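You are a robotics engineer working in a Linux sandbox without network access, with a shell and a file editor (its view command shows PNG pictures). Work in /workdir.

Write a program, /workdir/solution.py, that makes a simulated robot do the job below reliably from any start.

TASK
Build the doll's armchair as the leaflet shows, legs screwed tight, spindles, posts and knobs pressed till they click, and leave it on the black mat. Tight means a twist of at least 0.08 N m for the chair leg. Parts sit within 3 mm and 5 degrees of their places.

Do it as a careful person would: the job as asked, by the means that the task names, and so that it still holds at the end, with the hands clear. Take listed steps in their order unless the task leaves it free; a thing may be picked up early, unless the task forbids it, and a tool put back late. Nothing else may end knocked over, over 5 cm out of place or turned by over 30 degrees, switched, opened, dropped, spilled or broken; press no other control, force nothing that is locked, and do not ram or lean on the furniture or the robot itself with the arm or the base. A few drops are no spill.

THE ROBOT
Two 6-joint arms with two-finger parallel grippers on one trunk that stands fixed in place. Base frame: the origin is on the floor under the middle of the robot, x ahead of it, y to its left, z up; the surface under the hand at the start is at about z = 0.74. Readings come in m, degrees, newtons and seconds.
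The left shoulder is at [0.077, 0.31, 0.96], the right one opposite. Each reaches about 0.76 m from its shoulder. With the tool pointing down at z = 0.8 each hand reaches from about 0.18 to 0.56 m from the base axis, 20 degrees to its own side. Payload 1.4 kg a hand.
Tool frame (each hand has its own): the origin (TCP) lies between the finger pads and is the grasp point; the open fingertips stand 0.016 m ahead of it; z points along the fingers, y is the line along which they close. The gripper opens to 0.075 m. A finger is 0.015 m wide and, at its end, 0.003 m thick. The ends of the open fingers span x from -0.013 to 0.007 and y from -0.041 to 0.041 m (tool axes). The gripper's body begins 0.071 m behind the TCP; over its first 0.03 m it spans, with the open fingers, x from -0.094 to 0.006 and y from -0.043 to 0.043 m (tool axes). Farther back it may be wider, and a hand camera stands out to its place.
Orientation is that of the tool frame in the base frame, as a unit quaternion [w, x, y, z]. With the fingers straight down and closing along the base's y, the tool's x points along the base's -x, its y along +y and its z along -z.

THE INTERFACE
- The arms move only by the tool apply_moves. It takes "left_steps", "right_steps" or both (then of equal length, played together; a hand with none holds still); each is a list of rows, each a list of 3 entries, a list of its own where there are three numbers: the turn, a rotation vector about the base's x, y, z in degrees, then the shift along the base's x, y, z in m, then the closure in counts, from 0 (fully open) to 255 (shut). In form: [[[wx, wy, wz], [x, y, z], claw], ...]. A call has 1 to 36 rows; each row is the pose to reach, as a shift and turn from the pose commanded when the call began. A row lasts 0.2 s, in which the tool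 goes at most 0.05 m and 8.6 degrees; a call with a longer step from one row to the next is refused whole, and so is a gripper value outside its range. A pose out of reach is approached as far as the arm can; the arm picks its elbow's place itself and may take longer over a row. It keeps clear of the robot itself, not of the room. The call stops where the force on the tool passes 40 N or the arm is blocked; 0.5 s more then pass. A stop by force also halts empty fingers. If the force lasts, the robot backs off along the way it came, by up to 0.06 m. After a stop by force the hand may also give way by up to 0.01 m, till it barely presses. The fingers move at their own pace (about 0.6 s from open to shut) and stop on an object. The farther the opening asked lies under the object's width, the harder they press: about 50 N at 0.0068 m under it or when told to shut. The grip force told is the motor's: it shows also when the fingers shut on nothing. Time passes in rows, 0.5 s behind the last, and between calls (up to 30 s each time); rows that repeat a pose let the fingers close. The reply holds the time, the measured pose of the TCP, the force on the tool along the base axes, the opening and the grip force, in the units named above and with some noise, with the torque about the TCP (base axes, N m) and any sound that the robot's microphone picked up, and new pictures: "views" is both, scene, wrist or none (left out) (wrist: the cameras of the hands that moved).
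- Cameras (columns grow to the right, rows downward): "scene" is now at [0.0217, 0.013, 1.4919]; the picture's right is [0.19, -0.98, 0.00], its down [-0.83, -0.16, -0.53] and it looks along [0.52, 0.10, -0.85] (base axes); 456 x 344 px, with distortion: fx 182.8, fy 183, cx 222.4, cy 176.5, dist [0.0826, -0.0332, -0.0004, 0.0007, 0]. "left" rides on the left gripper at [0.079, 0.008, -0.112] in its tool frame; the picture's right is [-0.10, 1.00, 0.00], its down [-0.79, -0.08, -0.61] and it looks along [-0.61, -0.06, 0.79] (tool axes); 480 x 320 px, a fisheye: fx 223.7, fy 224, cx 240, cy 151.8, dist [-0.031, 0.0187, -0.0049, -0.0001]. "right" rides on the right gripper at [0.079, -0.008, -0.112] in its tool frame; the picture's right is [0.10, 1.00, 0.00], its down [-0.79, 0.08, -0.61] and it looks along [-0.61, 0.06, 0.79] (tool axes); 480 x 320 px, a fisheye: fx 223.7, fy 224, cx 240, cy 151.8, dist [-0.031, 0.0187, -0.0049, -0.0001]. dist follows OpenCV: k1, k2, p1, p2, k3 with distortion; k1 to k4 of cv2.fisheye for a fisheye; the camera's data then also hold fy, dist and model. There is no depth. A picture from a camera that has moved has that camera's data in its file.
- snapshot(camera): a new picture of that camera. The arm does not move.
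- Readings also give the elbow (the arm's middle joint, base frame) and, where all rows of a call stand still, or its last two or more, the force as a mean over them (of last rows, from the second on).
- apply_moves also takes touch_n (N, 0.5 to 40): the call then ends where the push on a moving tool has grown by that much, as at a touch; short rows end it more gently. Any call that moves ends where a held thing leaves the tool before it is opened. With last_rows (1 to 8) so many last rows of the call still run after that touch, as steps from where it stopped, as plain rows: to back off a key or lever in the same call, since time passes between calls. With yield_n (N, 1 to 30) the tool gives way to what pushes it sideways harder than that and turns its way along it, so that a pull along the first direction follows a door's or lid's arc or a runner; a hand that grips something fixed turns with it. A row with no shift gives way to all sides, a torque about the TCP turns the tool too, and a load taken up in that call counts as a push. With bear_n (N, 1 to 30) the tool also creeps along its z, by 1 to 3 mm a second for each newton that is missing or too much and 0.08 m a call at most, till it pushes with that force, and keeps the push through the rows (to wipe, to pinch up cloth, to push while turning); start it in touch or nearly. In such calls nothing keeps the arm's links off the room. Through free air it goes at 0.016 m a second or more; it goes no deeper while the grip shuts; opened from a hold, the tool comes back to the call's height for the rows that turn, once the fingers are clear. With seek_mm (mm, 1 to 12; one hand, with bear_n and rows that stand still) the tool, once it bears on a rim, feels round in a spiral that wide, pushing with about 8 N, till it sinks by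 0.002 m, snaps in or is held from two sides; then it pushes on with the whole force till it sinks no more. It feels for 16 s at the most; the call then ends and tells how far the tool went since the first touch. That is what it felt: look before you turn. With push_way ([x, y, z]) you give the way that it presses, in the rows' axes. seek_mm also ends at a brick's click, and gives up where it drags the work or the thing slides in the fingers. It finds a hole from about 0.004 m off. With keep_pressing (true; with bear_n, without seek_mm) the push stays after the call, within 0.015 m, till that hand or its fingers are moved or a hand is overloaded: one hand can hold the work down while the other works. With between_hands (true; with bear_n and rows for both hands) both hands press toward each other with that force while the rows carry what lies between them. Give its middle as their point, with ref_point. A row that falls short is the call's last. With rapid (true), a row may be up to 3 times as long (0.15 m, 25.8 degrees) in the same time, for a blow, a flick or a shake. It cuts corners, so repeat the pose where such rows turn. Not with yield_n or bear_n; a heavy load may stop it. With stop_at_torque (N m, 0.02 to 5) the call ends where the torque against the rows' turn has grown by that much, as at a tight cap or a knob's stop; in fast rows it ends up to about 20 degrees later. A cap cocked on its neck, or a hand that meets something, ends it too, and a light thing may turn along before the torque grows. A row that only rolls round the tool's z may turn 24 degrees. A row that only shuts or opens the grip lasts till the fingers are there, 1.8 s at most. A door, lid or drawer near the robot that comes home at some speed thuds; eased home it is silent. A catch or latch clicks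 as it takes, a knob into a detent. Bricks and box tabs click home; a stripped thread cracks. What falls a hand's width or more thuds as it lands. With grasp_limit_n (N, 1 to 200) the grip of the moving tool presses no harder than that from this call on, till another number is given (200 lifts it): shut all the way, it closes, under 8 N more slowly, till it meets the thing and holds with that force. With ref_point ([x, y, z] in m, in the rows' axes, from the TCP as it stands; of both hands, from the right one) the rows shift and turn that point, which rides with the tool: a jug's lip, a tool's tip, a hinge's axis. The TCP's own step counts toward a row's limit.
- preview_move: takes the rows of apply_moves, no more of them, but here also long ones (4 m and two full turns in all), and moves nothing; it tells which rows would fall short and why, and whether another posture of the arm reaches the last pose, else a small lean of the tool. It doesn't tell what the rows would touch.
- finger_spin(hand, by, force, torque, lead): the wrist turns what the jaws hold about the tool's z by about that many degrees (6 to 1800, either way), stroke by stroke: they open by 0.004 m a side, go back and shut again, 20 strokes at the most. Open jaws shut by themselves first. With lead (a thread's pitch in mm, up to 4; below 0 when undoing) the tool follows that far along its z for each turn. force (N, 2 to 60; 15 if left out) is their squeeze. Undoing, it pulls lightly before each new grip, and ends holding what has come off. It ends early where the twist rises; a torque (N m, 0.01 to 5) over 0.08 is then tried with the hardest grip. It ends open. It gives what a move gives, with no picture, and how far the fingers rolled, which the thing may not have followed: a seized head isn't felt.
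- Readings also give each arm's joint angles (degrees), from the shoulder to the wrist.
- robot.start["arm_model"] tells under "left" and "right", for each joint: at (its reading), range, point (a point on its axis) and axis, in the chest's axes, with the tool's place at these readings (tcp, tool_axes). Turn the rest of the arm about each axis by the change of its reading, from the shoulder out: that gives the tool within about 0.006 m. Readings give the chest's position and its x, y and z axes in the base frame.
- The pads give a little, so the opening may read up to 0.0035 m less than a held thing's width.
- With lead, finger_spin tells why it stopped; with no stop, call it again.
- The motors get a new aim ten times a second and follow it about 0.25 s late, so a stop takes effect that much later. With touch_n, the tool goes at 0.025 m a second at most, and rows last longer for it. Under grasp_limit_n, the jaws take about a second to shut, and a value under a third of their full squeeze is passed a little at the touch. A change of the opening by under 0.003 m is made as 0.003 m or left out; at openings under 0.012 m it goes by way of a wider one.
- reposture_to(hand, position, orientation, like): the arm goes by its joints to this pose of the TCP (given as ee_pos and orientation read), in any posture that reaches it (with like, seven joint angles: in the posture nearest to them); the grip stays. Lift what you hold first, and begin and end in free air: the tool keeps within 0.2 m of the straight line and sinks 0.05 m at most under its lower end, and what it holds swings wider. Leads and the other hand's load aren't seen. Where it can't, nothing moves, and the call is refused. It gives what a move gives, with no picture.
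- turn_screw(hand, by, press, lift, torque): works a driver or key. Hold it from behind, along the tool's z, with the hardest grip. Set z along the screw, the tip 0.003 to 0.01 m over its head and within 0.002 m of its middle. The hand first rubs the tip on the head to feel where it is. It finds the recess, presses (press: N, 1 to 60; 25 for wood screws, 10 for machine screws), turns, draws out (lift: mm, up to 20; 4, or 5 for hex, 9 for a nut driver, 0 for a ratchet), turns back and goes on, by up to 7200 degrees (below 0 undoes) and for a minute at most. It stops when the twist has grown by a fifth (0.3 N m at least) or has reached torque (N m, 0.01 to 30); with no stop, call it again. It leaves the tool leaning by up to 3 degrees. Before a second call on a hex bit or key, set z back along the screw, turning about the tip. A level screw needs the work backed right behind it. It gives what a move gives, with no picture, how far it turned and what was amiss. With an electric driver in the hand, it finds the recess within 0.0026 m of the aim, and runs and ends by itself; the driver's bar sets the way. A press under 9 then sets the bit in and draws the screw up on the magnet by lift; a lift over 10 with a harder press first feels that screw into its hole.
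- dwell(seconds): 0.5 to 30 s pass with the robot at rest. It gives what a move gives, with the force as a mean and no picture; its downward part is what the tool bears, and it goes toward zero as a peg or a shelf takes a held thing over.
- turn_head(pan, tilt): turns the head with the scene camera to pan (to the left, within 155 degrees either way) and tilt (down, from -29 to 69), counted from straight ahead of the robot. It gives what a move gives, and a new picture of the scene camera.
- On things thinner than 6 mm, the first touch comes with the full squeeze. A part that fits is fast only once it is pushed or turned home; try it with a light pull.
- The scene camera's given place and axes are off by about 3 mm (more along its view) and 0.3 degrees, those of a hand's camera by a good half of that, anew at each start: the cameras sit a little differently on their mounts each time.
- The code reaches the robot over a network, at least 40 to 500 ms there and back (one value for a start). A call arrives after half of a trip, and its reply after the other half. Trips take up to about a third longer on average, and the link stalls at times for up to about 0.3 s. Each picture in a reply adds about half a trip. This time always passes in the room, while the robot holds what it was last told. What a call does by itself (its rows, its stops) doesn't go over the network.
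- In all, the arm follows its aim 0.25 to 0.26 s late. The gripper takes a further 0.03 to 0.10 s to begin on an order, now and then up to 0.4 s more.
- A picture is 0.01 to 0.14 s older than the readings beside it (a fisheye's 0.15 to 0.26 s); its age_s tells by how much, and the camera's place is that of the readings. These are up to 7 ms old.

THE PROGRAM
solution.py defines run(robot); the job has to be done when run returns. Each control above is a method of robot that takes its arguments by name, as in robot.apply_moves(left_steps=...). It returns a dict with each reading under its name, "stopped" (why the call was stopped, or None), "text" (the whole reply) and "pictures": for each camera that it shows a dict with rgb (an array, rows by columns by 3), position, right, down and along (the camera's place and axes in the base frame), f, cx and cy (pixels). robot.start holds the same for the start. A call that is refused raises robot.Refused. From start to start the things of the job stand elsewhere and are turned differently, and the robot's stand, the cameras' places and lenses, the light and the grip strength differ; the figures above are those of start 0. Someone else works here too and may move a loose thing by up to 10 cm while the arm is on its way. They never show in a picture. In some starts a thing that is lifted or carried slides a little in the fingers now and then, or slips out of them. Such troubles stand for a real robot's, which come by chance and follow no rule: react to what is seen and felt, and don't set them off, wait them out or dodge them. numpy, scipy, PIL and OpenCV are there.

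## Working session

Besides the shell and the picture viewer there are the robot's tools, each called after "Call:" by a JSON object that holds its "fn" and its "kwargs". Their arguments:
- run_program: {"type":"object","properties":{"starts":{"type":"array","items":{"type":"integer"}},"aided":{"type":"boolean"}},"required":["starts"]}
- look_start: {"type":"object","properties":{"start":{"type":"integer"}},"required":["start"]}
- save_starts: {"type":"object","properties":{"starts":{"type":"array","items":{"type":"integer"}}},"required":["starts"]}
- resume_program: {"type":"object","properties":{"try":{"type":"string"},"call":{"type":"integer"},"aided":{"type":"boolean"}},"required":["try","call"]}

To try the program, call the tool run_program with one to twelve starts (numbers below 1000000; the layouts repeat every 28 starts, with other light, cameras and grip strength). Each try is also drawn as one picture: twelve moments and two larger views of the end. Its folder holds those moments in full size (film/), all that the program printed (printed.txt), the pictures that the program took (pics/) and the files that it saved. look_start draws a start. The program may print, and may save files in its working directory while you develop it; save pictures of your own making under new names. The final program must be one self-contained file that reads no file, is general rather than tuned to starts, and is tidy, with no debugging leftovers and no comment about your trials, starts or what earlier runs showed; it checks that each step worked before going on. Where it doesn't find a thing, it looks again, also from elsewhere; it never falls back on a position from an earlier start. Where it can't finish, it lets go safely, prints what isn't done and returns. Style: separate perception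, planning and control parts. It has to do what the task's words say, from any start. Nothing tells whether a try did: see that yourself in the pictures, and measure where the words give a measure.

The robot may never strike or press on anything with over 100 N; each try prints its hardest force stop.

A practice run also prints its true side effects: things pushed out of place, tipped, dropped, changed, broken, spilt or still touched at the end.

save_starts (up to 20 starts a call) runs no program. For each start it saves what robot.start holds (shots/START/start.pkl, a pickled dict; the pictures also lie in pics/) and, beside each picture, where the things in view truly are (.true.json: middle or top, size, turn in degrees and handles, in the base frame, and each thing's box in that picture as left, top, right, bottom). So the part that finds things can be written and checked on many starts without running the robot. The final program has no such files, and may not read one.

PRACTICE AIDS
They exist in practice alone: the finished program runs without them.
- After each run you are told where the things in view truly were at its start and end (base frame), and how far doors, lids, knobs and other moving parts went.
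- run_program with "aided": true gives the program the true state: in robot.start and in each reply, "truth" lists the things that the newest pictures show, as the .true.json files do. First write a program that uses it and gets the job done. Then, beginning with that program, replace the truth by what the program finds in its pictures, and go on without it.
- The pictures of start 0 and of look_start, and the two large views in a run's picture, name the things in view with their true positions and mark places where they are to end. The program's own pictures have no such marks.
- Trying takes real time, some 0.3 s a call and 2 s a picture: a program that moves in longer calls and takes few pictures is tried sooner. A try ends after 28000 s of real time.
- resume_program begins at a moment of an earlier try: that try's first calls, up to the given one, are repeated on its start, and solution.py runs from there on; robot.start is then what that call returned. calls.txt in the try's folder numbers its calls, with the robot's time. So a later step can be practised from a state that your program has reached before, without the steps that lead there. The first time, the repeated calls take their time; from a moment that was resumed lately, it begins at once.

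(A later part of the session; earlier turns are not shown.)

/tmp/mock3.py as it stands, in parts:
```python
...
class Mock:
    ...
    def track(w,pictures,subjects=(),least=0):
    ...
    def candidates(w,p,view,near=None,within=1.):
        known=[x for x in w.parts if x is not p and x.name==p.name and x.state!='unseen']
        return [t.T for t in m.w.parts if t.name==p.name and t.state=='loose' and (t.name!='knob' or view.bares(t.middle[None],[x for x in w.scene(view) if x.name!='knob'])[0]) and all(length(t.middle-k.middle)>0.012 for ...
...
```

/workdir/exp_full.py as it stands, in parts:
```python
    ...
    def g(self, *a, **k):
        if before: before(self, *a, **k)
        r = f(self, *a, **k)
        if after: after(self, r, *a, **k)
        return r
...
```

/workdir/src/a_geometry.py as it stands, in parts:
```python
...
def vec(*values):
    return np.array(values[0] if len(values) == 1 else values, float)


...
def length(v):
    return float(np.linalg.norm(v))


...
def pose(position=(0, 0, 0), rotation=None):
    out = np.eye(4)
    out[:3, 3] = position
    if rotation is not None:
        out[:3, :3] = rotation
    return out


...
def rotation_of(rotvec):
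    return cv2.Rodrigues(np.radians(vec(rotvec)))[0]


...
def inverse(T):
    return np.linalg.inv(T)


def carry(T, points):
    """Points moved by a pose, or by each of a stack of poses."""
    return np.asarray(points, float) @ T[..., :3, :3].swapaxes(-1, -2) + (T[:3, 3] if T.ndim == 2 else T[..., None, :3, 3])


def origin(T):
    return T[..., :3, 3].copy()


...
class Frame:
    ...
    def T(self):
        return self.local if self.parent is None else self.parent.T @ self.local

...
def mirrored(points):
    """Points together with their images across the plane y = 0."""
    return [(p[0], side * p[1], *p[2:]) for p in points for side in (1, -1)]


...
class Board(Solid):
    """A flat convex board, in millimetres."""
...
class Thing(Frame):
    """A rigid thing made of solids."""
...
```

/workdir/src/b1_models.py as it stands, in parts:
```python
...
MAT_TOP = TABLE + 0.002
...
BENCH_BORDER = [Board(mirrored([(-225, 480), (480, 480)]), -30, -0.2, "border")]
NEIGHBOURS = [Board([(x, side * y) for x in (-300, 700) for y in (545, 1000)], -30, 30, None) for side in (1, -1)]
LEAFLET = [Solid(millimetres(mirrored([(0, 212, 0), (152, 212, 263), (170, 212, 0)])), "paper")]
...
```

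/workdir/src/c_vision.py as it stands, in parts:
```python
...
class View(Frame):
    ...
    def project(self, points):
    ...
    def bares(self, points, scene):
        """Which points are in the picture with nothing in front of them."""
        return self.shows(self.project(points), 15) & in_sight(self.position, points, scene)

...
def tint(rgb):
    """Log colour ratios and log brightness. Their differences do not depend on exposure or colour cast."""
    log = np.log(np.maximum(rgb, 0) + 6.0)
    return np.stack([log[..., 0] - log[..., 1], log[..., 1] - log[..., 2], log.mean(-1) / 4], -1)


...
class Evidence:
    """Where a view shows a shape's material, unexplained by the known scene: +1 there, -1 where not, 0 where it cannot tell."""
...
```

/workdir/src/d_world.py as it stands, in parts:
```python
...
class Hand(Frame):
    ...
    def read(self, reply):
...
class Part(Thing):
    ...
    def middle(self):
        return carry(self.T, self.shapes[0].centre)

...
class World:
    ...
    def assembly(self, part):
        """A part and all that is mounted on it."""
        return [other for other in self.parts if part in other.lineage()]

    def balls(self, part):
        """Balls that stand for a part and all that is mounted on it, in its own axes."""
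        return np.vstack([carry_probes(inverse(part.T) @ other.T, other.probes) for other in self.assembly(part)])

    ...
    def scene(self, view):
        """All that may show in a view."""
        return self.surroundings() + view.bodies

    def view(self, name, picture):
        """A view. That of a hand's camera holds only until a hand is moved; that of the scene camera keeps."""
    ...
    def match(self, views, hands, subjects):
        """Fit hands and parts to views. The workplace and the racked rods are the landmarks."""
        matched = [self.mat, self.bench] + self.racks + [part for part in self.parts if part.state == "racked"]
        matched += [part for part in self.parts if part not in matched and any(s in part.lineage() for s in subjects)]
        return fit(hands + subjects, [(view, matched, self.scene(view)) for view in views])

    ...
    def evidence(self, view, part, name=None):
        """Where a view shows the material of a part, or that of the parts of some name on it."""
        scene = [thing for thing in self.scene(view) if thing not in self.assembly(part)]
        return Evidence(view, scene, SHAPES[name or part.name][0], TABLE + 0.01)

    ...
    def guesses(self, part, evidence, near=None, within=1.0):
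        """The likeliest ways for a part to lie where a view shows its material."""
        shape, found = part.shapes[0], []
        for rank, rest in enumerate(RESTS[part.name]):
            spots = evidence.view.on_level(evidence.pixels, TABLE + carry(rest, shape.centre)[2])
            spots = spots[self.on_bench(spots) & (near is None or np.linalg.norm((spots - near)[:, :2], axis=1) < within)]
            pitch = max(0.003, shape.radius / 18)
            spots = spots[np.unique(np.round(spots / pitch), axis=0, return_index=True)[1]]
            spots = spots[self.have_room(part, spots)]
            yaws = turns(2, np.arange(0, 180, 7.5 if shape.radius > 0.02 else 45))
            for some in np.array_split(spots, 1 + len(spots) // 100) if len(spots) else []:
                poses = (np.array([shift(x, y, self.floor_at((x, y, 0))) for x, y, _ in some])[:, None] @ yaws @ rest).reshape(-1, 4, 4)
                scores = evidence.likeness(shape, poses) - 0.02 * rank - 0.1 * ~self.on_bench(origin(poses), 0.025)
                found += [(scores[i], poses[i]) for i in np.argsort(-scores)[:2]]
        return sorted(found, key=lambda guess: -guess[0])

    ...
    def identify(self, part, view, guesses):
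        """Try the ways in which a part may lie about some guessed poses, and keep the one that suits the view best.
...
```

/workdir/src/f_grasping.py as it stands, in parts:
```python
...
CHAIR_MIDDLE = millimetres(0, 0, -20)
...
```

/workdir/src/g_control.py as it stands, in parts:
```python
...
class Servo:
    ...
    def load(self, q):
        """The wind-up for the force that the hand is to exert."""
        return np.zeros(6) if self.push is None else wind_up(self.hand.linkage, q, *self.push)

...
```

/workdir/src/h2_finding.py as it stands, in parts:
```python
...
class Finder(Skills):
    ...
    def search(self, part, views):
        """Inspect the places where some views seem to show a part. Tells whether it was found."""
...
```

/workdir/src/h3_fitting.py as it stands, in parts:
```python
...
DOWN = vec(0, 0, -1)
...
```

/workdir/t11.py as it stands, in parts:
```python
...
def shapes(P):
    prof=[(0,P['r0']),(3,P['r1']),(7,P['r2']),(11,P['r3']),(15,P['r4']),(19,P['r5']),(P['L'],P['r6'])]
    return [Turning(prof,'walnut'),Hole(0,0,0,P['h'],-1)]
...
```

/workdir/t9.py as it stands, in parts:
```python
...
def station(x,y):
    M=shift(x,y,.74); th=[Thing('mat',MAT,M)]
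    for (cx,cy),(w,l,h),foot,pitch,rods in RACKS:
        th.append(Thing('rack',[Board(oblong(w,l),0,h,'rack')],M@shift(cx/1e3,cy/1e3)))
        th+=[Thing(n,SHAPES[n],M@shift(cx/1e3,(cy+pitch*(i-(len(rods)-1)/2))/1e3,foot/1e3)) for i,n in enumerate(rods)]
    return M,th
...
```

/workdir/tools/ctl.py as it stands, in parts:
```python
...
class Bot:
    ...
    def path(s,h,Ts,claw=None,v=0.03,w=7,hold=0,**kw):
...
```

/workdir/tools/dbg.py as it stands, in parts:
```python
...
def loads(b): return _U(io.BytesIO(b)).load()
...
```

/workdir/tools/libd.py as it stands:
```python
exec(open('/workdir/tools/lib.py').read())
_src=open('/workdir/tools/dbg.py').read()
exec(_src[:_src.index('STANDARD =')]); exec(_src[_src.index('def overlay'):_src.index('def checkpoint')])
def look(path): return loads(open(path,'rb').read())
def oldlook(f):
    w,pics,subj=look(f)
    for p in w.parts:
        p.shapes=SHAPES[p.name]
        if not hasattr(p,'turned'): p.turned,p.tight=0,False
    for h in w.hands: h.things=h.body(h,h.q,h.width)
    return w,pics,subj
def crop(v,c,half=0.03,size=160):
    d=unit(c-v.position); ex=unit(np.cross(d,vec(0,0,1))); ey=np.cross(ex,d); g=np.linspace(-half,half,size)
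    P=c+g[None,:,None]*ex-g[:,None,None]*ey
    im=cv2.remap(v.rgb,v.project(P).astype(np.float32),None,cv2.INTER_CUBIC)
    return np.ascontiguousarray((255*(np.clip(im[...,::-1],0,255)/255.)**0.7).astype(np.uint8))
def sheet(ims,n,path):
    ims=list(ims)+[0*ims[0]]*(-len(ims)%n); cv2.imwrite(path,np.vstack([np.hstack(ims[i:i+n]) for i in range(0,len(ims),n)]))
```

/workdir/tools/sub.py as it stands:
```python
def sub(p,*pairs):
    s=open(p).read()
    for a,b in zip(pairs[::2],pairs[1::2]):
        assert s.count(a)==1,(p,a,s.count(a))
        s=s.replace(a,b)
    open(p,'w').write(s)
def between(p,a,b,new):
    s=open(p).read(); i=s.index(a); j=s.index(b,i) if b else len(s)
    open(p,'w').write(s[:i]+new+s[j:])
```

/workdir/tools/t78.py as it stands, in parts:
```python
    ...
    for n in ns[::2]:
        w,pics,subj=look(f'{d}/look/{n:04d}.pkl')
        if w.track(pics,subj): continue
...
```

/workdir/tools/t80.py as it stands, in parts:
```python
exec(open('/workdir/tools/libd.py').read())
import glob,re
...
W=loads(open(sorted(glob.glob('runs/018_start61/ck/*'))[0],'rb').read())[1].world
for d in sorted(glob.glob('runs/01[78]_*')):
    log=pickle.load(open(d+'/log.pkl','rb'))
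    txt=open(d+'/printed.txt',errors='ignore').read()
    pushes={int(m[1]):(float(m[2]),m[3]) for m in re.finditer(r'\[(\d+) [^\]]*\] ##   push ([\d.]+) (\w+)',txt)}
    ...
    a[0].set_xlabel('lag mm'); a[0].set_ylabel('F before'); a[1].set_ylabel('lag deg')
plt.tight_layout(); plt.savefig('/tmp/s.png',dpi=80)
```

```bash
cd /workdir && cat > tools/t81.py <<'E'
exec(open('/workdir/tools/libd.py').read())
import re
for d in sorted(glob.glob('runs/01[78]_*')):
    txt=open(d+'/printed.txt',errors='ignore').read().split('\n'); log=pickle.load(open(d+'/log.pkl','rb'))
    for i,l in enumerate(txt):
        m=re.match(r'\[(\d+) .*## (carry_by_leg|lay_down) (\w+)',l)
        if not m: continue
        ns=[]; took=None
        for k in txt[i+1:]:
            if '##  took' in k: took=k
            elif '##' in k: break
            elif took and ' look ' in k:
                n=int(k[1:k.index(' ')])
                if n not in ns: ns.append(n)
        out=[]
        for n in ns:
            w,pics,sub=loads(open(f'{d}/look/{n:04d}.pkl','rb').read()); c=w.chair
            if c.state!='held': continue
            h=c.parent
            tq=np.cross(carry(c.T,CHAIR_MIDDLE)-h.position-h.T[:3,2]*0.004,DOWN*3.3)
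            sw=[x for x in txt if x.startswith(f'[{n} ') and 'seat' in x][0]; sw=re.search(r'seat ([\d.]+) r\[(.*?)\] t\[(.*?)\]',sw); r=vec([float(x) for x in sw[2].split()]); t=vec([float(x) for x in sw[3].split()])/1000
            B=w.balls(c); low=lambda T:1000*((carry(T,B[:,:3])[:,2]-B[:,3]).min()-MAT_TOP)
            ty=inverse(c.local)[:3,1]
            out.append('|%4.0f %4.0f >%3.0f %3.0f h%3.0f%s'%(1000*tq@h.T[:3,1],1000*tq@c.T[:3,2],r@ty,r[2],low(c.T@pose(t,rotation_of(r))),'!' if float(sw[1])<.45 else ' '))
        if took:
            n=int(took[1:took.index(' ')]); ff=[x[3][m[3]+'_finger_force'] for x in log if x[0]==n+1]
            print(d[6:].replace('start',''),took[took.index('lean')+5:][:2],ff,*out)
E
python3 tools/t81.py
```

```text
17_29 60 [60.1] | -90   -2 > -0   0 h  2  |-120 -103 > -1  -0 h  0  |-114 -191 > -2   0 h  8  | -81 -211 > -0  -0 h  7 
17_31 60 [53.7] | -54    2 > -0   0 h  7  | -90  -91 > -0   0 h  5  | -98 -170 > -0  -0 h 11  | -81 -190 > -0  -0 h  9 
17_33 60 [50.9] | 274   11 >  7   2 h  3  | 171 -100 >  8   1 h  1  | -27 -195 > -0  -0 h 10  |-162 -218 > -7  -3 h  3 
17_35 60 [57.8] | -61    0 > -0   0 h  4  | -93  -92 > -0   0 h  7  |-103 -177 > -0  -0 h 10  | -85 -197 > -0  -0 h  8 
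17_36 60 [57.5] | -87   -1 > -0  -0 h  4  |-119 -102 > -0  -0 h  3  |-115 -193 >  0  -0 h  1  | -81 -212 > -0  -0 h  9 
17_37 60 [57.0] | -56    0 > -1  -0 h  8  | -89  -89 > -9  -5 h  1  |-102 -174 > -6  -3 h  0  |-104 -193 > -0  -0 h  8 
17_38 45 [53.0] | -92   -2 > -1   0 h  4  |-122 -104 > -0   0 h  3  |-114 -190 > -0  -0 h 12  | -83 -212 > -0  -0 h  8 
17_42 60 [55.9] | -59    1 > -0   0 h  6  | -87  -79 > -1   3 h 26! | -98 -168 >  0  -1 h 11! | -75 -184 > -2   4 h 18!
17_42 60 [56.3] | 278    1 >  2   0 h  2  | 174 -104 >  4   0 h  1  | -22 -196 >  0  -0 h  8  |-164 -222 > -8  -4 h  2 
17_46 60 [53.1] | -91   -2 > -1  -1 h  0  |-121 -101 > -6  -3 h  0  |-116 -194 > -2  -2 h  2  | -94 -213 > -0  -0 h  7 
17_47 60 [56.9] | 271    2 >  4  -0 h  0  | 167 -105 >  6   0 h  1  | -19 -197 > -0  -7 h  2  |-150 -216 > -0  -2 h  7 
17_51 60 [51.6] | -56    0 > -0  -0 h  6  | -92  -92 > -0  -0 h  9  |-102 -176 > -0  -0 h  9  | -84 -195 > -0  -0 h  9 
18_56 60 [49.8] |  88   -2 >  0   0 h  4  |   6  -95 >  0   0 h  7  | -99 -177 >-11  -7 h -1  |-170 -185 > -1  -3 h 33!
18_58 60 [56.7] | -91   -4 > -1  -0 h  3  |-120 -104 > -1  -6 h  1  |-111 -188 > -1  -8 h  1  |-115 -213 > -2  -6 h  0 
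18_60 60 [59.0] | 273   -1 >  3  -0 h  2  | 172  -88 >  4  -0 h  1  | -25 -166 >  0  -0 h 10  |-167 -185 > -5  -3 h  3 
18_61 60 [51.0] | 265    8 >  4   0 h  4  | 170  -98 >  5  -1 h  0  | -20 -192 >  0  -0 h  9  |-155 -215 > -5  -3 h  3 
18_62 45 [57.3] |  91   -0 >  0   0 h  6  |  10  -91 >  0   0 h  6  | -98 -174 > -0  -0 h  9  |-157 -196 > -0  -0 h  9 
18_63 45 [57.6] | -59   -0 > -1  -0 h  1  | -92  -92 > -2  -1 h  2  |-102 -175 > -4  -2 h  1  | -93 -194 > -1  -1 h  6 
18_67 45 [54.1] |-273   -0 > -3  -0 h -0  |-266    6 >-12  -3 h  1  |-261    5 >-11  -2 h  1  |-262    1 > -4   0 h  1 
18_67 45 [53.8] | -54   -2 > -0   0 h  5  | -90  -90 > -0   0 h  9  |-102 -171 > -0  -0 h  7  | -87 -191 > -0  -0 h  5 
18_68 45 [53.8] |  87   -0 > -0  -0 h  6  |   8  -91 >  0  -0 h 10  | -98 -177 > -3  -2 h  4  |-160 -198 > -6  -2 h  2 
18_69 60 [60.3] | -89   -1 > -0  -0 h  6  |-119 -103 > -0  -0 h  5  |-112 -195 > -1  -1 h  6  | -80 -211 > -0  -0 h 11 
18_71 45 [59.3] |  93    1 >  0   0 h  6  |  16  -89 >  0  -0 h  6  | -90 -172 > -1  -1 h  7  |-152 -189 >  2   2 h 23!
18_71 60 [59.5] | 275   -2 >  4  -1 h  2  | 176  -88 >  4  -1 h  3  | -16 -166 > -0   0 h 10  |-157 -186 > -4  -2 h  5 
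18_72 45 [53.7] |  94   -1 >  0  -0 h  7  |  15  -90 >  0  -0 h  5  | -92 -177 > -9  -4 h  1  |-160 -194 > -2  -1 h 34!
18_72 45 [53.6] | 283   -2 >  4  -0 h  0  | 180  -91 >  5  -4 h  1  | -17 -177 >  3   0 h  7  |-168 -201 >-10  -2 h  1 
18_81 60 [58.2] | 270   -2 >  4  -0 h  2  | 167 -105 >  6  -1 h  1  | -25 -195 >  2  -2 h  5  |-161 -216 > -5  -3 h  2 
```

```bash
cd /workdir && grep -a "##" runs/018_start81/printed.txt | grep -a "knob\|TROUBLE\|mounted" | grep -av "push\|engaged\|landed\|scrubbed" | sed 's/ w[0-9]*\]/]/' | cut -c1-140 | head -60; python3 -c "
import pickle,json,glob
print(pickle.load(open('worlds/knobs.pkl','rb'))[25][:3])
for f in glob.glob('shots/25/pics/*.true.json'):
    j=json.load(open(f)); 
    for t in (j if isinstance(j,list) else j.get('things',j)):
        if 'knob' in str(t): print(f,t)
"
```

```text
[36 92s] ##  inspect [0.313 0.3   0.753] True knob loose [0.314 0.3   0.749] x167 z[-0.98  0.22  0.  ]
[39 101s] ##  inspect [ 0.261 -0.337  0.749] False knob
[41 104s] ##  inspect [ 0.204 -0.339  0.749] False knob
[43 111s] ##  inspect [ 0.437 -0.338  0.749] False knob
[53 150s] ##  took left  knob held [0.314 0.3   0.749] x167 z[-0.97  0.23 -0.  ] lean 0 w 18.1
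[61 168s] ##  put down knob loose [0.324 0.349 0.749] x-63 z[-1.  0.  0.]
[63 172s] ##  inspect [0.324 0.349 0.749] True knob loose [0.325 0.352 0.749] x-178 z[-1.   -0.04  0.  ]
[141 371s] CHECKPOINT ## mounted leg
[215 561s] CHECKPOINT ## mounted leg
[295 776s] CHECKPOINT ## mounted leg
[372 974s] CHECKPOINT ## mounted leg
[376 985s] ##  inspect [0.396 0.199 0.751] False knob
[378 990s] ##  inspect [ 0.261 -0.337  0.749] False knob
[380 996s] ##  inspect [ 0.524 -0.338  0.749] False knob
[385 1013s] ##  inspect [0.396 0.199 0.751] False knob
[387 1018s] ##  inspect [ 0.342 -0.308  0.753] False knob
[389 1026s] ##  inspect [ 0.524 -0.338  0.749] False knob
[393 1037s] ##  inspect [ 0.297 -0.254  0.749] False knob
[395 1043s] ##  inspect [0.53  0.424 0.749] False knob
[397 1046s] ##  inspect [ 0.317 -0.26   0.749] False knob
[404 1062s] ##  inspect [0.538 0.412 0.749] False knob
[406 1067s] ##  inspect [0.537 0.438 0.749] False knob
[410 1083s] ##  inspect [0.563 0.502 0.749] False knob
[412 1086s] ##  inspect [0.55  0.472 0.749] False knob
[414 1094s] ##  inspect [0.316 0.394 0.749] False knob
[418 1104s] ##  inspect [0.572 0.525 0.749] False knob
[420 1110s] ##  inspect [0.407 0.329 0.749] False knob
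[422 1115s] ##  inspect [0.557 0.498 0.749] False knob
[426 1128s] ##  inspect [0.523 0.447 0.749] False knob
[428 1132s] ##  inspect [0.26  0.383 0.749] False knob
[432 1142s] ##  inspect [ 0.245 -0.221  0.749] False knob
[436 1152s] ##  inspect [0.408 0.359 0.749] False knob
[438 1157s] ##  inspect [0.409 0.479 0.749] False knob
[442 1168s] ##  inspect [ 0.296 -0.256  0.749] False knob
[444 1174s] ##  inspect [ 0.247 -0.228  0.749] False knob
[448 1182s] ##  inspect [ 0.235 -0.233  0.749] False knob
[452 1194s] ##  inspect [0.438 0.271 0.749] False knob
[454 1197s] ##  inspect [ 0.414 -0.05   0.749] False knob
[454 1197s] ##  inspect [ 0.413 -0.102  0.749] False knob
[462 1224s] ##  inspect [ 0.414 -0.195  0.749] False knob
[466 1238s] ##  inspect [ 0.354 -0.108  0.749] False knob
[472 1255s] ##  inspect [0.543 0.411 0.749] False knob
[474 1260s] ##  inspect [0.41  0.288 0.749] False knob
[478 1272s] ##  inspect [0.307 0.388 0.749] False knob
[480 1275s] ##  inspect [0.343 0.414 0.749] False knob
[482 1281s] ##  inspect [ 0.414 -0.133  0.749] False knob
[487 1292s] ##  inspect [ 0.16  -0.348  0.749] False knob
[491 1304s] ##  inspect [ 0.327 -0.174  0.749] False knob
[493 1310s] ##  inspect [ 0.431 -0.229  0.749] False knob
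[499 1324s] ##  inspect [ 0.324 -0.178  0.749] False knob
[504 1336s] ##  inspect [ 0.171 -0.351  0.749] False knob
[595 1554s] CHECKPOINT ## mounted spindle
[626 1622s] CHECKPOINT ## mounted spindle
[657 1692s] CHECKPOINT ## mounted spindle
[690 1774s] CHECKPOINT ## mounted tall post
[717 1838s] CHECKPOINT ## mounted tall post
[746 1910s] CHECKPOINT ## mounted short post
[773 1971s] CHECKPOINT ## mounted short post
[827 2100s] CHECKPOINT ## mounted arm
[865 2175s] CHECKPOINT ## mounted arm
[array([0.31471931, 0.30748122, 0.753     ]), array([ 0.34546935, -0.30159199,  0.753     ]), array([0.48386979, 0.4244729 , 0.74933571])]
```

```bash
cd /workdir && cat > tools/t82.py <<'E'
exec(open('/workdir/tools/libd.py').read())
P=vec(0.448,0.602,0.749); crops=[]
for f in sorted(glob.glob('runs/018_start81/look/*.pkl')):
    n=int(f[-8:-4])
    if not(372<n<506 or n<45): continue
    w,pics,sub=loads(open(f,'rb').read())
    for name,pic in pics.items():
        v=w.view(name,pic); u=v.project(P[None])[0]
        if not(12<u[0]<v.size[0]-12 and 12<u[1]<v.size[1]-12) or length(P-v.position)>(0.5 if name!='scene' else 2): continue
        k=[p for p in w.parts if p.name=='knob' and p.state=='unseen']
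        if not k: continue
        c=w.candidates(k[0],v); ds=[length(origin(T)-P) for T in c]; g=w.guesses(k[0],w.evidence(v,k[0]),P,0.02)
        print(n,name,'dist %.2f'%length(P-v.position),'bares',v.bares(P[None]-(0,0,.004),w.scene(v))[0],'cands',len(c),'rank',int(np.argmin(ds)) if ds and min(ds)<.025 else None,'score',g and round(g[0][0],2))
        im=cv2.getRectSubPix(np.ascontiguousarray(v.rgb[...,::-1]).astype(np.uint8),(80,80),tuple(u.astype(float))); im=cv2.resize(im,None,fx=2.5,fy=2.5,interpolation=cv2.INTER_CUBIC); cv2.putText(im,str(n),(2,14),0,.5,(0,255,255)); crops.append(im)
while len(crops)%6: crops.append(0*crops[0])
cv2.imwrite('/tmp/s.png',np.vstack([np.hstack(crops[i:i+6]) for i in range(0,min(len(crops),18),6)]))
print(w.station.position)
E
python3 tools/t82.py; sed -n '/^class Evidence/,$p' src/c_vision.py
```

```text
4 scene dist 1.04 bares True cands 32 rank None score []
23 scene dist 1.04 bares True cands 16 rank None score []
26 scene dist 1.04 bares False cands 17 rank None score []
32 left dist 0.23 bares True cands 14 rank None score []
376 left dist 0.48 bares True cands 1 rank None score []
385 left dist 0.49 bares True cands 3 rank None score []
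395 left dist 0.33 bares True cands 2 rank None score []
399 left dist 0.37 bares True cands 0 rank None score []
402 left dist 0.47 bares True cands 2 rank None score []
404 left dist 0.34 bares True cands 1 rank None score []
414 left dist 0.33 bares False cands 1 rank None score []
416 left dist 0.24 bares True cands 4 rank None score []
424 left dist 0.48 bares True cands 2 rank None score []
428 left dist 0.35 bares True cands 2 rank None score []
434 left dist 0.22 bares True cands 4 rank None score 0.01
438 left dist 0.27 bares True cands 3 rank None score -0.42
472 left dist 0.33 bares True cands 1 rank None score []
474 left dist 0.48 bares True cands 2 rank None score []
478 left dist 0.34 bares False cands 3 rank None score []
480 left dist 0.31 bares True cands 0 rank None score []
[0.3302 0.1292 0.74  ]
class Evidence:
    """Where a view shows a shape's material, unexplained by the known scene: +1 there, -1 where not, 0 where it cannot tell."""

    def __init__(self, view, scene, shape, highest):
        self.view, self.stride = view, 2 if view.fisheye else 1
        pixels = np.stack(np.meshgrid(*[np.arange(0, size, self.stride) for size in view.size]), -1)
        ranges, expected = np.full(pixels.shape[:2], np.inf), np.full(pixels.shape[:2] + (3,), np.nan)
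        rays, on = view.rays(pixels), view.shows(pixels)
        on &= rays[..., 2] < -0.1
        ranges[on], expected[on] = cast(view.position, rays[on], scene)
        seen = tint(view.smooth[::self.stride, ::self.stride])
        known = np.isfinite(expected[..., 0])
        seen -= np.median((seen - expected)[known], 0) if known.any() else 0
        expected, near = np.nan_to_num(expected), np.ones((3, 3), np.uint8)
        expected = np.clip(seen, cv2.erode(expected, near), cv2.dilate(expected, near))
        pixels_across = np.median(np.ptp(shape.probes[:, :3], axis=0)) * view.focal[0] / ranges
        towards = (TINTS[shape.material] - expected) * np.clip(pixels_across / 6.5, 0.55, 1)[..., None]
        apart = np.linalg.norm(towards, axis=-1)
        share = ((seen - expected) * towards).sum(-1) / (apart ** 2 + 1e-6)
        astray = np.linalg.norm(seen - expected - np.clip(share, 0, 1.5)[..., None] * towards, axis=-1)
        heights = view.position[2] + np.where(known, ranges, 0) * rays[..., 2]
        unsure = (cv2.dilate(1 - known.astype(np.uint8), near, iterations=2) > 0) | (apart < 0.11) | (heights > highest)
        self.map = np.clip(5 * (share - 0.45), -1, 1) * np.clip(2 - astray / 0.11, 0, 1) * ~unsure
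        self.pixels = pixels[self.map > 0.3]

    def at(self, points):
        cells = np.round(self.view.project(points) / self.stride).astype(int)
        inside = ((cells >= 0) & (cells < self.map.shape[::-1])).all(-1)
        cells = np.clip(cells, 0, np.array(self.map.shape[::-1]) - 1)
        return self.map[cells[..., 1], cells[..., 0]] * inside

    def filling(self, points, poses):
        """For each pose of some points, about 1 if the material shows at all of them."""
        inner = self.at(carry(poses, points[::1 + len(points) // 60]))
        return 1.3 * inner.sum(1) / (np.abs(inner).sum(1) + 0.3 * inner.shape[1])

    def likeness(self, shape, poses):
        """For each pose of a shape, about 1 if the material fills it and not the bench around it."""
        around = carry(poses, halo(shape))
        aside = np.abs(around[..., 2] - carry(poses, shape.centre[None])[..., 2]) < 0.008
        spilling = np.maximum(self.at(around) * aside, 0).sum(1) / (aside.sum(1) + 1)
        return self.filling(shape.probes[:, :3] * 0.92 + 0.08 * shape.centre, poses) - spilling


def halo(shape, distance=0.009):
    """Points all round a shape, at some distance from it."""
    balls = shape.probes[::1 + len(shape.probes) // 40]
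    ways = unit(vec([way for way in itertools.product((-1, 0, 1), repeat=3) if np.count_nonzero(way) in (1, 2)]))
    points = (balls[:, None, :3] + (balls[:, None, 3:] + distance) * ways).reshape(-1, 3)
    points = points[shape.clearance(points) > 0.8 * distance]
    return points[::1 + len(points) // 150]


def find_mat(view):
    """Roughly where the mat's middle is: a square that is not green, amid green, between the racks."""
    step = 0.004
    xs, ys = np.arange(0.05, 0.85, step), np.arange(-0.7, 0.7, step)
    ground = np.stack([*np.meshgrid(xs, ys, indexing="ij"), np.full((len(xs), len(ys)), TABLE)], -1)
    seen = tint(view.colours(view.project(ground)))
    green = seen[..., 0] < np.percentile(seen[30:140, 75:275, 0], 25) + 0.11
    x, y = np.meshgrid(np.arange(-45, 46) * step, np.arange(-100, 101) * step, indexing="ij")
    off = np.maximum(np.abs(x), np.abs(y))
    pattern = 1.0 * (off < MAT_SIDE / 2 + 0.03) - 2.0 * (off < MAT_SIDE / 2)
    for middle, size, *_ in RACKS:
        pattern -= (np.abs(x - middle[0] / 1000) < size[0] / 2000) & (np.abs(y - middle[1] / 1000) < size[1] / 2000)
    score = cv2.filter2D(2.0 * green - 1, -1, pattern, borderType=cv2.BORDER_CONSTANT)
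    score[(xs < 0.25) | (xs > 0.6)] = score[:, np.abs(ys) > 0.3] = -np.inf
    return ground[np.unravel_index(score.argmax(), score.shape)]
```

View /tmp/s.png

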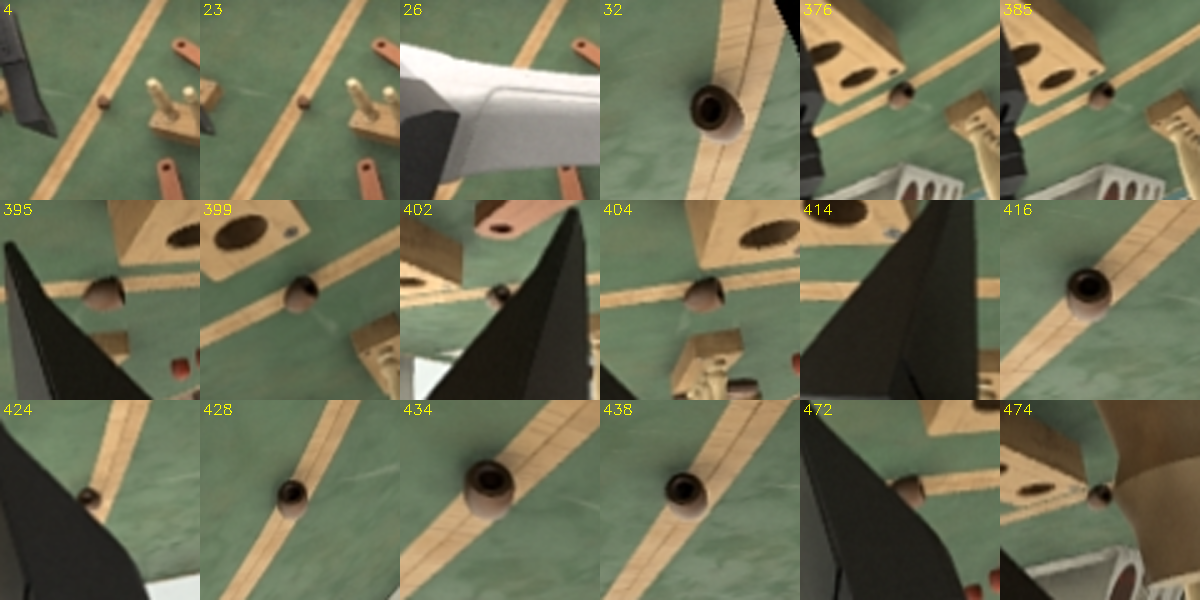

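```bash
cd /workdir && export OMP_NUM_THREADS=1 && python3 - <<'E'
exec(open('tools/sub.py').read())
sub('src/b1_models.py', """NEIGHBOURS = """, """BEYOND_BENCH = [Board(mirrored([(-225, 495), (480, 495)]), -2, -0.4, "border"), Board(mirrored([(-270, 540), (480, 540)]), -2, -0.6, "bench")]
NEIGHBOURS = """)
sub('src/d_world.py', """        scene = [thing for thing in self.scene(view) if thing not in self.assembly(part)]
        return Evidence(view, scene,""", """        scene = [thing for thing in self.scene(view) if thing not in self.assembly(part)] + [Thing("beyond", BEYOND_BENCH, self.station.T)]
        return Evidence(view, scene,""")
s=open('tools/t82.py').read()
s=s.replace("P=vec(0.448,0.602,0.749)","P=vec(0.448,0.595,0.749)").replace("'score',g and round(g[0][0],2))","'score',g and round(g[0][0],2),g and origin(g[0][1]).round(3),g and round(w.identify(k[0],v,[g[0][1]]),2),k[0].middle.round(3))")
open('tools/t82.py','w').write(s)
E
python3 tools/t82.py
```

```text
4 scene dist 1.04 bares True cands 41 rank 13 score 0.66 [0.439 0.59  0.753] 0.76 [0.443 0.595 0.749]
23 scene dist 1.04 bares True cands 29 rank 10 score 0.66 [0.439 0.59  0.753] 0.81 [0.445 0.596 0.749]
26 scene dist 1.04 bares False cands 22 rank None score [] [] [] [0.    0.    0.012]
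32 left dist 0.23 bares True cands 15 rank None score 0.54 [0.437 0.599 0.749] 0.72 [0.456 0.608 0.749]
376 left dist 0.48 bares True cands 1 rank None score 0.11 [0.439 0.571 0.753] 0.74 [0.446 0.59  0.749]
385 left dist 0.48 bares True cands 3 rank 0 score 0.66 [0.441 0.583 0.753] 0.76 [0.442 0.595 0.749]
395 left dist 0.33 bares True cands 1 rank None score 0.33 [0.453 0.576 0.753] 0.75 [0.45  0.592 0.749]
399 left dist 0.36 bares True cands 1 rank 0 score 0.45 [0.442 0.588 0.753] 0.81 [0.443 0.594 0.749]
402 left dist 0.46 bares True cands 2 rank None score [] [] [] [0.    0.    0.012]
404 left dist 0.33 bares True cands 1 rank None score 0.27 [0.449 0.565 0.753] 0.75 [0.448 0.592 0.749]
414 left dist 0.32 bares False cands 1 rank None score [] [] [] [0.    0.    0.012]
416 left dist 0.24 bares True cands 4 rank None score 0.37 [0.441 0.592 0.753] 0.88 [0.449 0.596 0.749]
424 left dist 0.48 bares True cands 2 rank None score 0.37 [0.435 0.584 0.753] 0.86 [0.447 0.588 0.749]
426 left dist 0.18 bares False cands 1 rank None score [] [] [] [0.    0.    0.012]
428 left dist 0.34 bares True cands 2 rank None score 0.22 [0.44  0.589 0.753] 0.83 [0.448 0.592 0.749]
434 left dist 0.21 bares True cands 4 rank None score 0.39 [0.435 0.589 0.753] 0.87 [0.448 0.595 0.749]
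438 left dist 0.26 bares True cands 4 rank None score 0.46 [0.436 0.59  0.753] 0.74 [0.447 0.597 0.749]
472 left dist 0.33 bares True cands 2 rank 0 score 0.51 [0.452 0.58  0.753] 0.79 [0.449 0.595 0.749]
474 left dist 0.47 bares True cands 2 rank None score 0.18 [0.428 0.574 0.753] 0.77 [0.443 0.581 0.749]
478 left dist 0.33 bares False cands 3 rank None score [] [] [] [0.    0.    0.012]
480 left dist 0.30 bares True cands 1 rank 0 score 0.4 [0.439 0.579 0.753] 0.77 [0.446 0.595 0.749]
[0.3302 0.1292 0.74  ]
```

```bash
cd /workdir && export OMP_NUM_THREADS=1 && cat > /tmp/t.py <<'E'
exec(open('/workdir/tools/libd.py').read())
P=vec(0.448,0.595,0.749); out=[]
for n in (434,416,428):
    w,pics,sub=loads(open(f'runs/018_start81/look/{n:04d}.pkl','rb').read()); w.track(pics); v=w.view('left',pics['left']); k=[p for p in w.parts if p.name=='knob' and p.state=='unseen'][0]
    e=w.evidence(v,k); m=cv2.resize(e.map,None,fx=2,fy=2,interpolation=cv2.INTER_NEAREST)
    im=np.stack([128-127*np.abs(m),128+127*m,128-127*m],-1).astype(np.uint8); rgb=np.ascontiguousarray(v.rgb[...,::-1]).astype(np.uint8)
    for T in w.candidates(k,v): cv2.circle(rgb,tuple(v.project(origin(T)[None])[0].astype(int)),8,(0,255,255))
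    out.append(np.vstack([rgb,im]))
    u=v.project(P[None])[0].astype(int); t=tint(v.smooth)
    print(t[u[1]-9:u[1]+10:3,u[0]].round(2).tolist(), t[u[1],u[0]-40].round(2))
cv2.imwrite('/tmp/s.png',np.hstack(out))
E
python3 /tmp/t.py
```

```text
[[0.3700000047683716, 0.2800000011920929, 0.7300000190734863], [0.44999998807907104, 0.3400000035762787, 0.6100000143051147], [0.3700000047683716, 0.49000000953674316, 0.75], [0.23999999463558197, 0.27000001072883606, 1.0800000429153442], [0.2199999988079071, 0.20000000298023224, 1.1799999475479126], [0.17000000178813934, 0.18000000715255737, 1.2100000381469727], [0.15000000596046448, 0.18000000715255737, 1.2599999904632568]] [-0.16  0.24  1.18]
[[0.12999999523162842, 0.14000000059604645, 0.9599999785423279], [0.38999998569488525, 0.4099999964237213, 0.5699999928474426], [0.3100000023841858, 0.23000000417232513, 0.5099999904632568], [0.30000001192092896, 0.5, 0.8799999952316284], [0.20999999344348907, 0.20000000298023224, 1.1799999475479126], [0.17000000178813934, 0.17000000178813934, 1.2300000190734863], [0.12999999523162842, 0.18000000715255737, 1.2899999618530273]] [-0.15  0.24  1.19]
[[0.07000000029802322, 0.23000000417232513, 1.1399999856948853], [0.20999999344348907, 0.20000000298023224, 0.9300000071525574], [0.38999998569488525, 0.30000001192092896, 0.6899999976158142], [0.3100000023841858, 0.3799999952316284, 0.9200000166893005], [0.20999999344348907, 0.20000000298023224, 1.190000057220459], [0.1599999964237213, 0.20000000298023224, 1.2400000095367432], [0.12999999523162842, 0.25, 1.2899999618530273]] [-0.15  0.24  1.18]
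```

View /tmp/s.png

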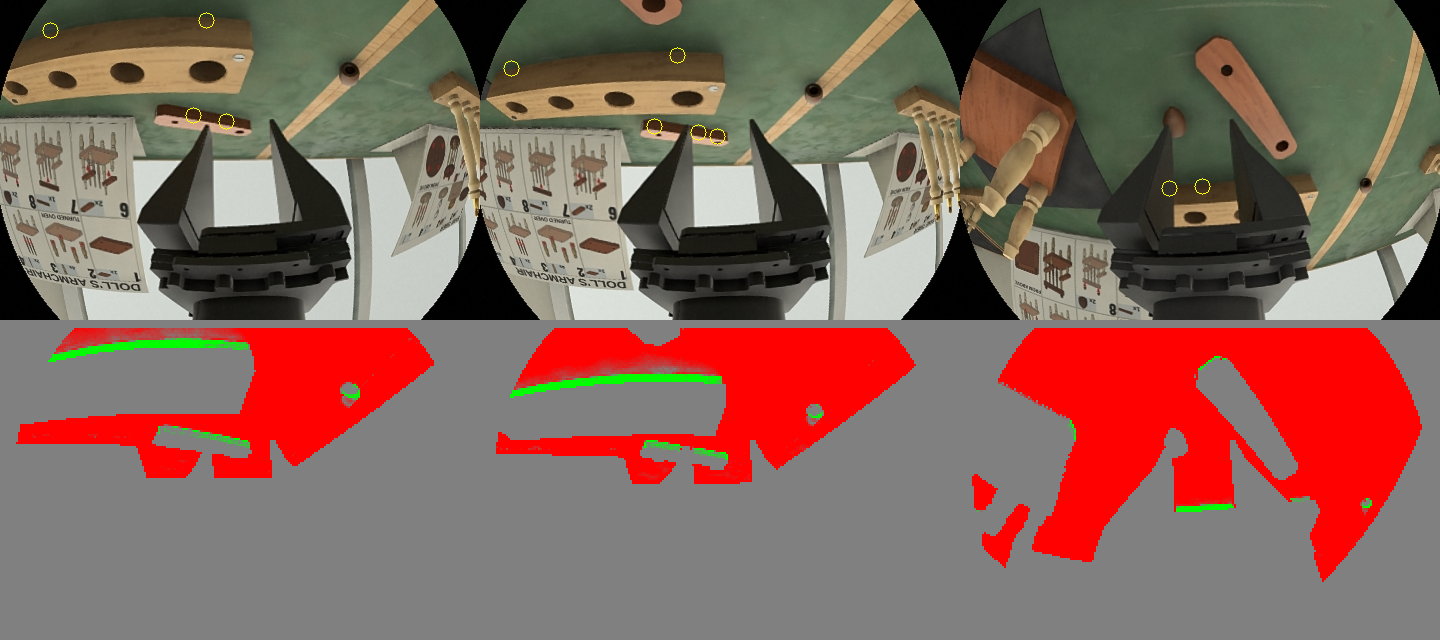

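```bash
cd /workdir && export OMP_NUM_THREADS=1 && python3 - <<'E'
exec(open('tools/sub.py').read())
sub('src/d_world.py', """                found += [(scores[i], poses[i]) for i in np.argsort(-scores)[:2]]
""", """                found += [(scores[i], poses[i]) for i in scores.reshape(len(some), -1).argmax(1) + len(yaws) * np.arange(len(some))]
""")
sub('src/c_vision.py', """        astray = np.linalg.norm(seen - expected - np.clip(share, 0, 1.5)[..., None] * towards, axis=-1)
""", """        astray = np.linalg.norm((seen - expected - np.clip(share, 0, 1.5)[..., None] * towards) * (1, 1, SHADING), axis=-1)
""", "class Evidence:", "SHADING = 1.0\n\n\nclass Evidence:")
E
cat > tools/t83.py <<'E'
exec(open('/workdir/tools/libd.py').read())
import re
name=sys.argv[1]; cases=[('runs/018_start81',n,vec(0.448,0.595,0.749)) for n in (32,385,395,399,404,416,428,434,438,472)]*(name=='knob')
for d in sorted(glob.glob('runs/01[78]_*')):
    for m in list(re.finditer(r'\[(\d+) [^\]]*\] ##  inspect \[.*?\] True %s loose \[(.*?)\]'%name,open(d+'/printed.txt',errors='ignore').read()))[:2 if name=='knob' else 1]:
        cases.append((d,int(m[1]),vec([float(x) for x in m[2].split()])))
        if int(m[1])<60: cases.append((d,'scene',cases[-1][2]))
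res={}
for d,n,P in cases:
    if n=='scene':
        f=[f for f in sorted(glob.glob(d+'/look/00[23]*.pkl')) if 'scene' in loads(open(f,'rb').read())[1]]
        if not f: continue
        f=f[0]
    else: f=f'{d}/look/{n:04d}.pkl'
    if not os.path.exists(f): continue
    w,pics,sub=loads(open(f,'rb').read()); cam='scene' if n=='scene' else list(pics)[0]
    if cam!='scene': w.track(pics)
    v=w.view(cam,pics[cam]); k=[p for p in w.parts if p.name==name and (p.state=='unseen' or length(p.middle-P)<.03)]
    if not k: continue
    k=min(k,key=lambda p:length(p.middle-P)); k.state='unseen'
    if not v.bares(P[None],w.scene(v))[0]: continue
    for SHADING in (1.0,0.5,0.3):
        c=w.candidates(k,v); ds=[length(carry(T,k.shapes[0].centre)-P)<.02 for T in c]
        res.setdefault((cam=='scene','81' in d and n!='scene' and P[1]>.59,SHADING),[]).append((ds.index(True) if True in ds else -1,len(c)))
for key,r in sorted(res.items()): print(key,'ranks',[a for a,b in r],'cands %.1f'%np.mean([b for a,b in r]))
E
(timeout 550 python3 tools/t83.py arm > /tmp/a.txt 2>&1 &); timeout 550 python3 tools/t83.py knob; cat /tmp/a.txt
```

```text
(False, False, 0.3) ranks [1, 0, 0, 0, 0, 0, 1, 0, 0, 0, 0, 2, -1, 0, 3, 0, 0, 0, 0, 1, 0, 0, 0, 4, 0, 0, 0, 0, 0, 0, 0, 0, 1, 0, 2, 1, 0, 1, 1, 0, 0, 0, 0, 0, 1, 0, 0, 0] cands 6.7
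(False, False, 0.5) ranks [1, 0, 0, 0, 0, 0, 1, 0, 0, 0, 0, 2, -1, 0, 3, 0, 0, 0, 0, 1, 0, 0, 0, 5, 0, 0, 0, 0, 0, 0, 0, 0, 1, 0, 2, 1, 0, 1, 1, 0, 0, 0, 0, 0, 1, 0, 0, 0] cands 6.5
(False, False, 1.0) ranks [1, 0, 0, 0, 0, 0, 0, 0, 0, 0, 0, 2, -1, 0, 3, 0, 0, 0, 0, 0, 0, 0, 0, 6, 0, 0, 0, 0, 0, 0, 0, 0, 1, 0, 2, 0, 0, 1, 0, 0, 2, 0, 0, 0, 1, 0, 1, 0] cands 6.6
(False, np.True_, 0.3) ranks [18, 0, 2, 0, -1, 6, 3, 7, 5, 1] cands 8.9
(False, np.True_, 0.5) ranks [16, 0, 2, 0, -1, 6, -1, 9, 6, 1] cands 8.6
(False, np.True_, 1.0) ranks [19, 0, 2, 0, -1, 11, -1, 9, 6, 0] cands 7.9
(True, False, 0.3) ranks [0, 1, 1, 0, 1, 1, 0, 0, 1, 0, 0, 1, 0, 0, 1, 0, 1, 0, 1, 0] cands 85.9
(True, False, 0.5) ranks [0, 1, 1, 0, 1, 1, 0, 0, 1, 0, 0, 1, 0, 0, 1, 0, 1, 0, 1, 0] cands 85.8
(True, False, 1.0) ranks [0, 1, 1, 0, 1, 1, 0, 0, 1, 0, 0, 1, 0, 0, 1, 0, 1, 0, 1, 0] cands 85.0
(False, False, 0.3) ranks [0, 3, 0, 0, 0, 0, 0, 0, 0, 0, 0, 0, 0, 0, 0, 0, 0, 0, 0, 0, 0, 0, 0, 0] cands 8.2
(False, False, 0.5) ranks [0, 3, 0, 0, 0, 0, 0, 0, 0, 0, 0, 0, 0, 0, 0, 0, 0, 0, 0, 0, 0, 0, 0, 0] cands 8.1
(False, False, 1.0) ranks [0, 0, 0, 0, 0, 0, 0, 0, 0, 0, 0, 0, 0, 0, 0, 0, 0, 0, 0, 0, 0, 0, 0, 0] cands 7.6
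(True, False, 0.3) ranks [0, 0, 0, 0, 0, 0, 1, 0, 1, 0, 0, 0] cands 15.7
(True, False, 0.5) ranks [0, 0, 0, 0, 0, 0, 1, 0, 0, 0, 0, 0] cands 15.8
(True, False, 1.0) ranks [0, 0, 0, 0, 0, 0, 0, 0, 0, 0, 0, 0] cands 16.0
```

```bash
cd /workdir && ls && wc -l src/* && cat tools/build.sh && cat tools/sub.py
```

```text
__pycache__
bak
exp.py
exp1.py
exp2.py
exp3.py
exp_full.py
old
pics
runs
shots
solution.py
src
start0
t1.py
t10.py
t11.py
t12.py
t13.py
t14.py
t15.py
t16.py
t17.py
t18.py
t19.py
t2.py
t20.py
t21.py
t22.py
t23.py
t24.py
t25.py
t26.py
t3.py
t4.py
t5.py
t6.py
t7.py
t8.py
t9.py
tools
view
worlds
   361 src/a_geometry.py
   131 src/b1_models.py
    76 src/b2_kinematics.py
   311 src/c_vision.py
   407 src/d_world.py
   148 src/e_planning.py
   485 src/f_grasping.py
   218 src/g_control.py
   143 src/h1_skills.py
   170 src/h2_finding.py
   217 src/h3_fitting.py
   191 src/i_job.py
  2858 total
#!/bin/bash
# build.sh [experiment.py [checkpoint.pkl]]
cd /workdir
if [ -z "$1" ]; then cat src/*.py > solution.py; else
{ cat src/*.py tools/dbg.py; if [ -n "$2" ]; then echo "STATE='$(base64 -w0 $2)'"; else echo "STATE=None"; fi; cat $1; } > solution.py; fi
python3 -m py_compile solution.py && echo built
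def sub(p,*pairs):
    s=open(p).read()
    for a,b in zip(pairs[::2],pairs[1::2]):
        assert s.count(a)==1,(p,a,s.count(a))
        s=s.replace(a,b)
    open(p,'w').write(s)
def between(p,a,b,new):
    s=open(p).read(); i=s.index(a); j=s.index(b,i) if b else len(s)
    open(p,'w').write(s[:i]+new+s[j:])
```

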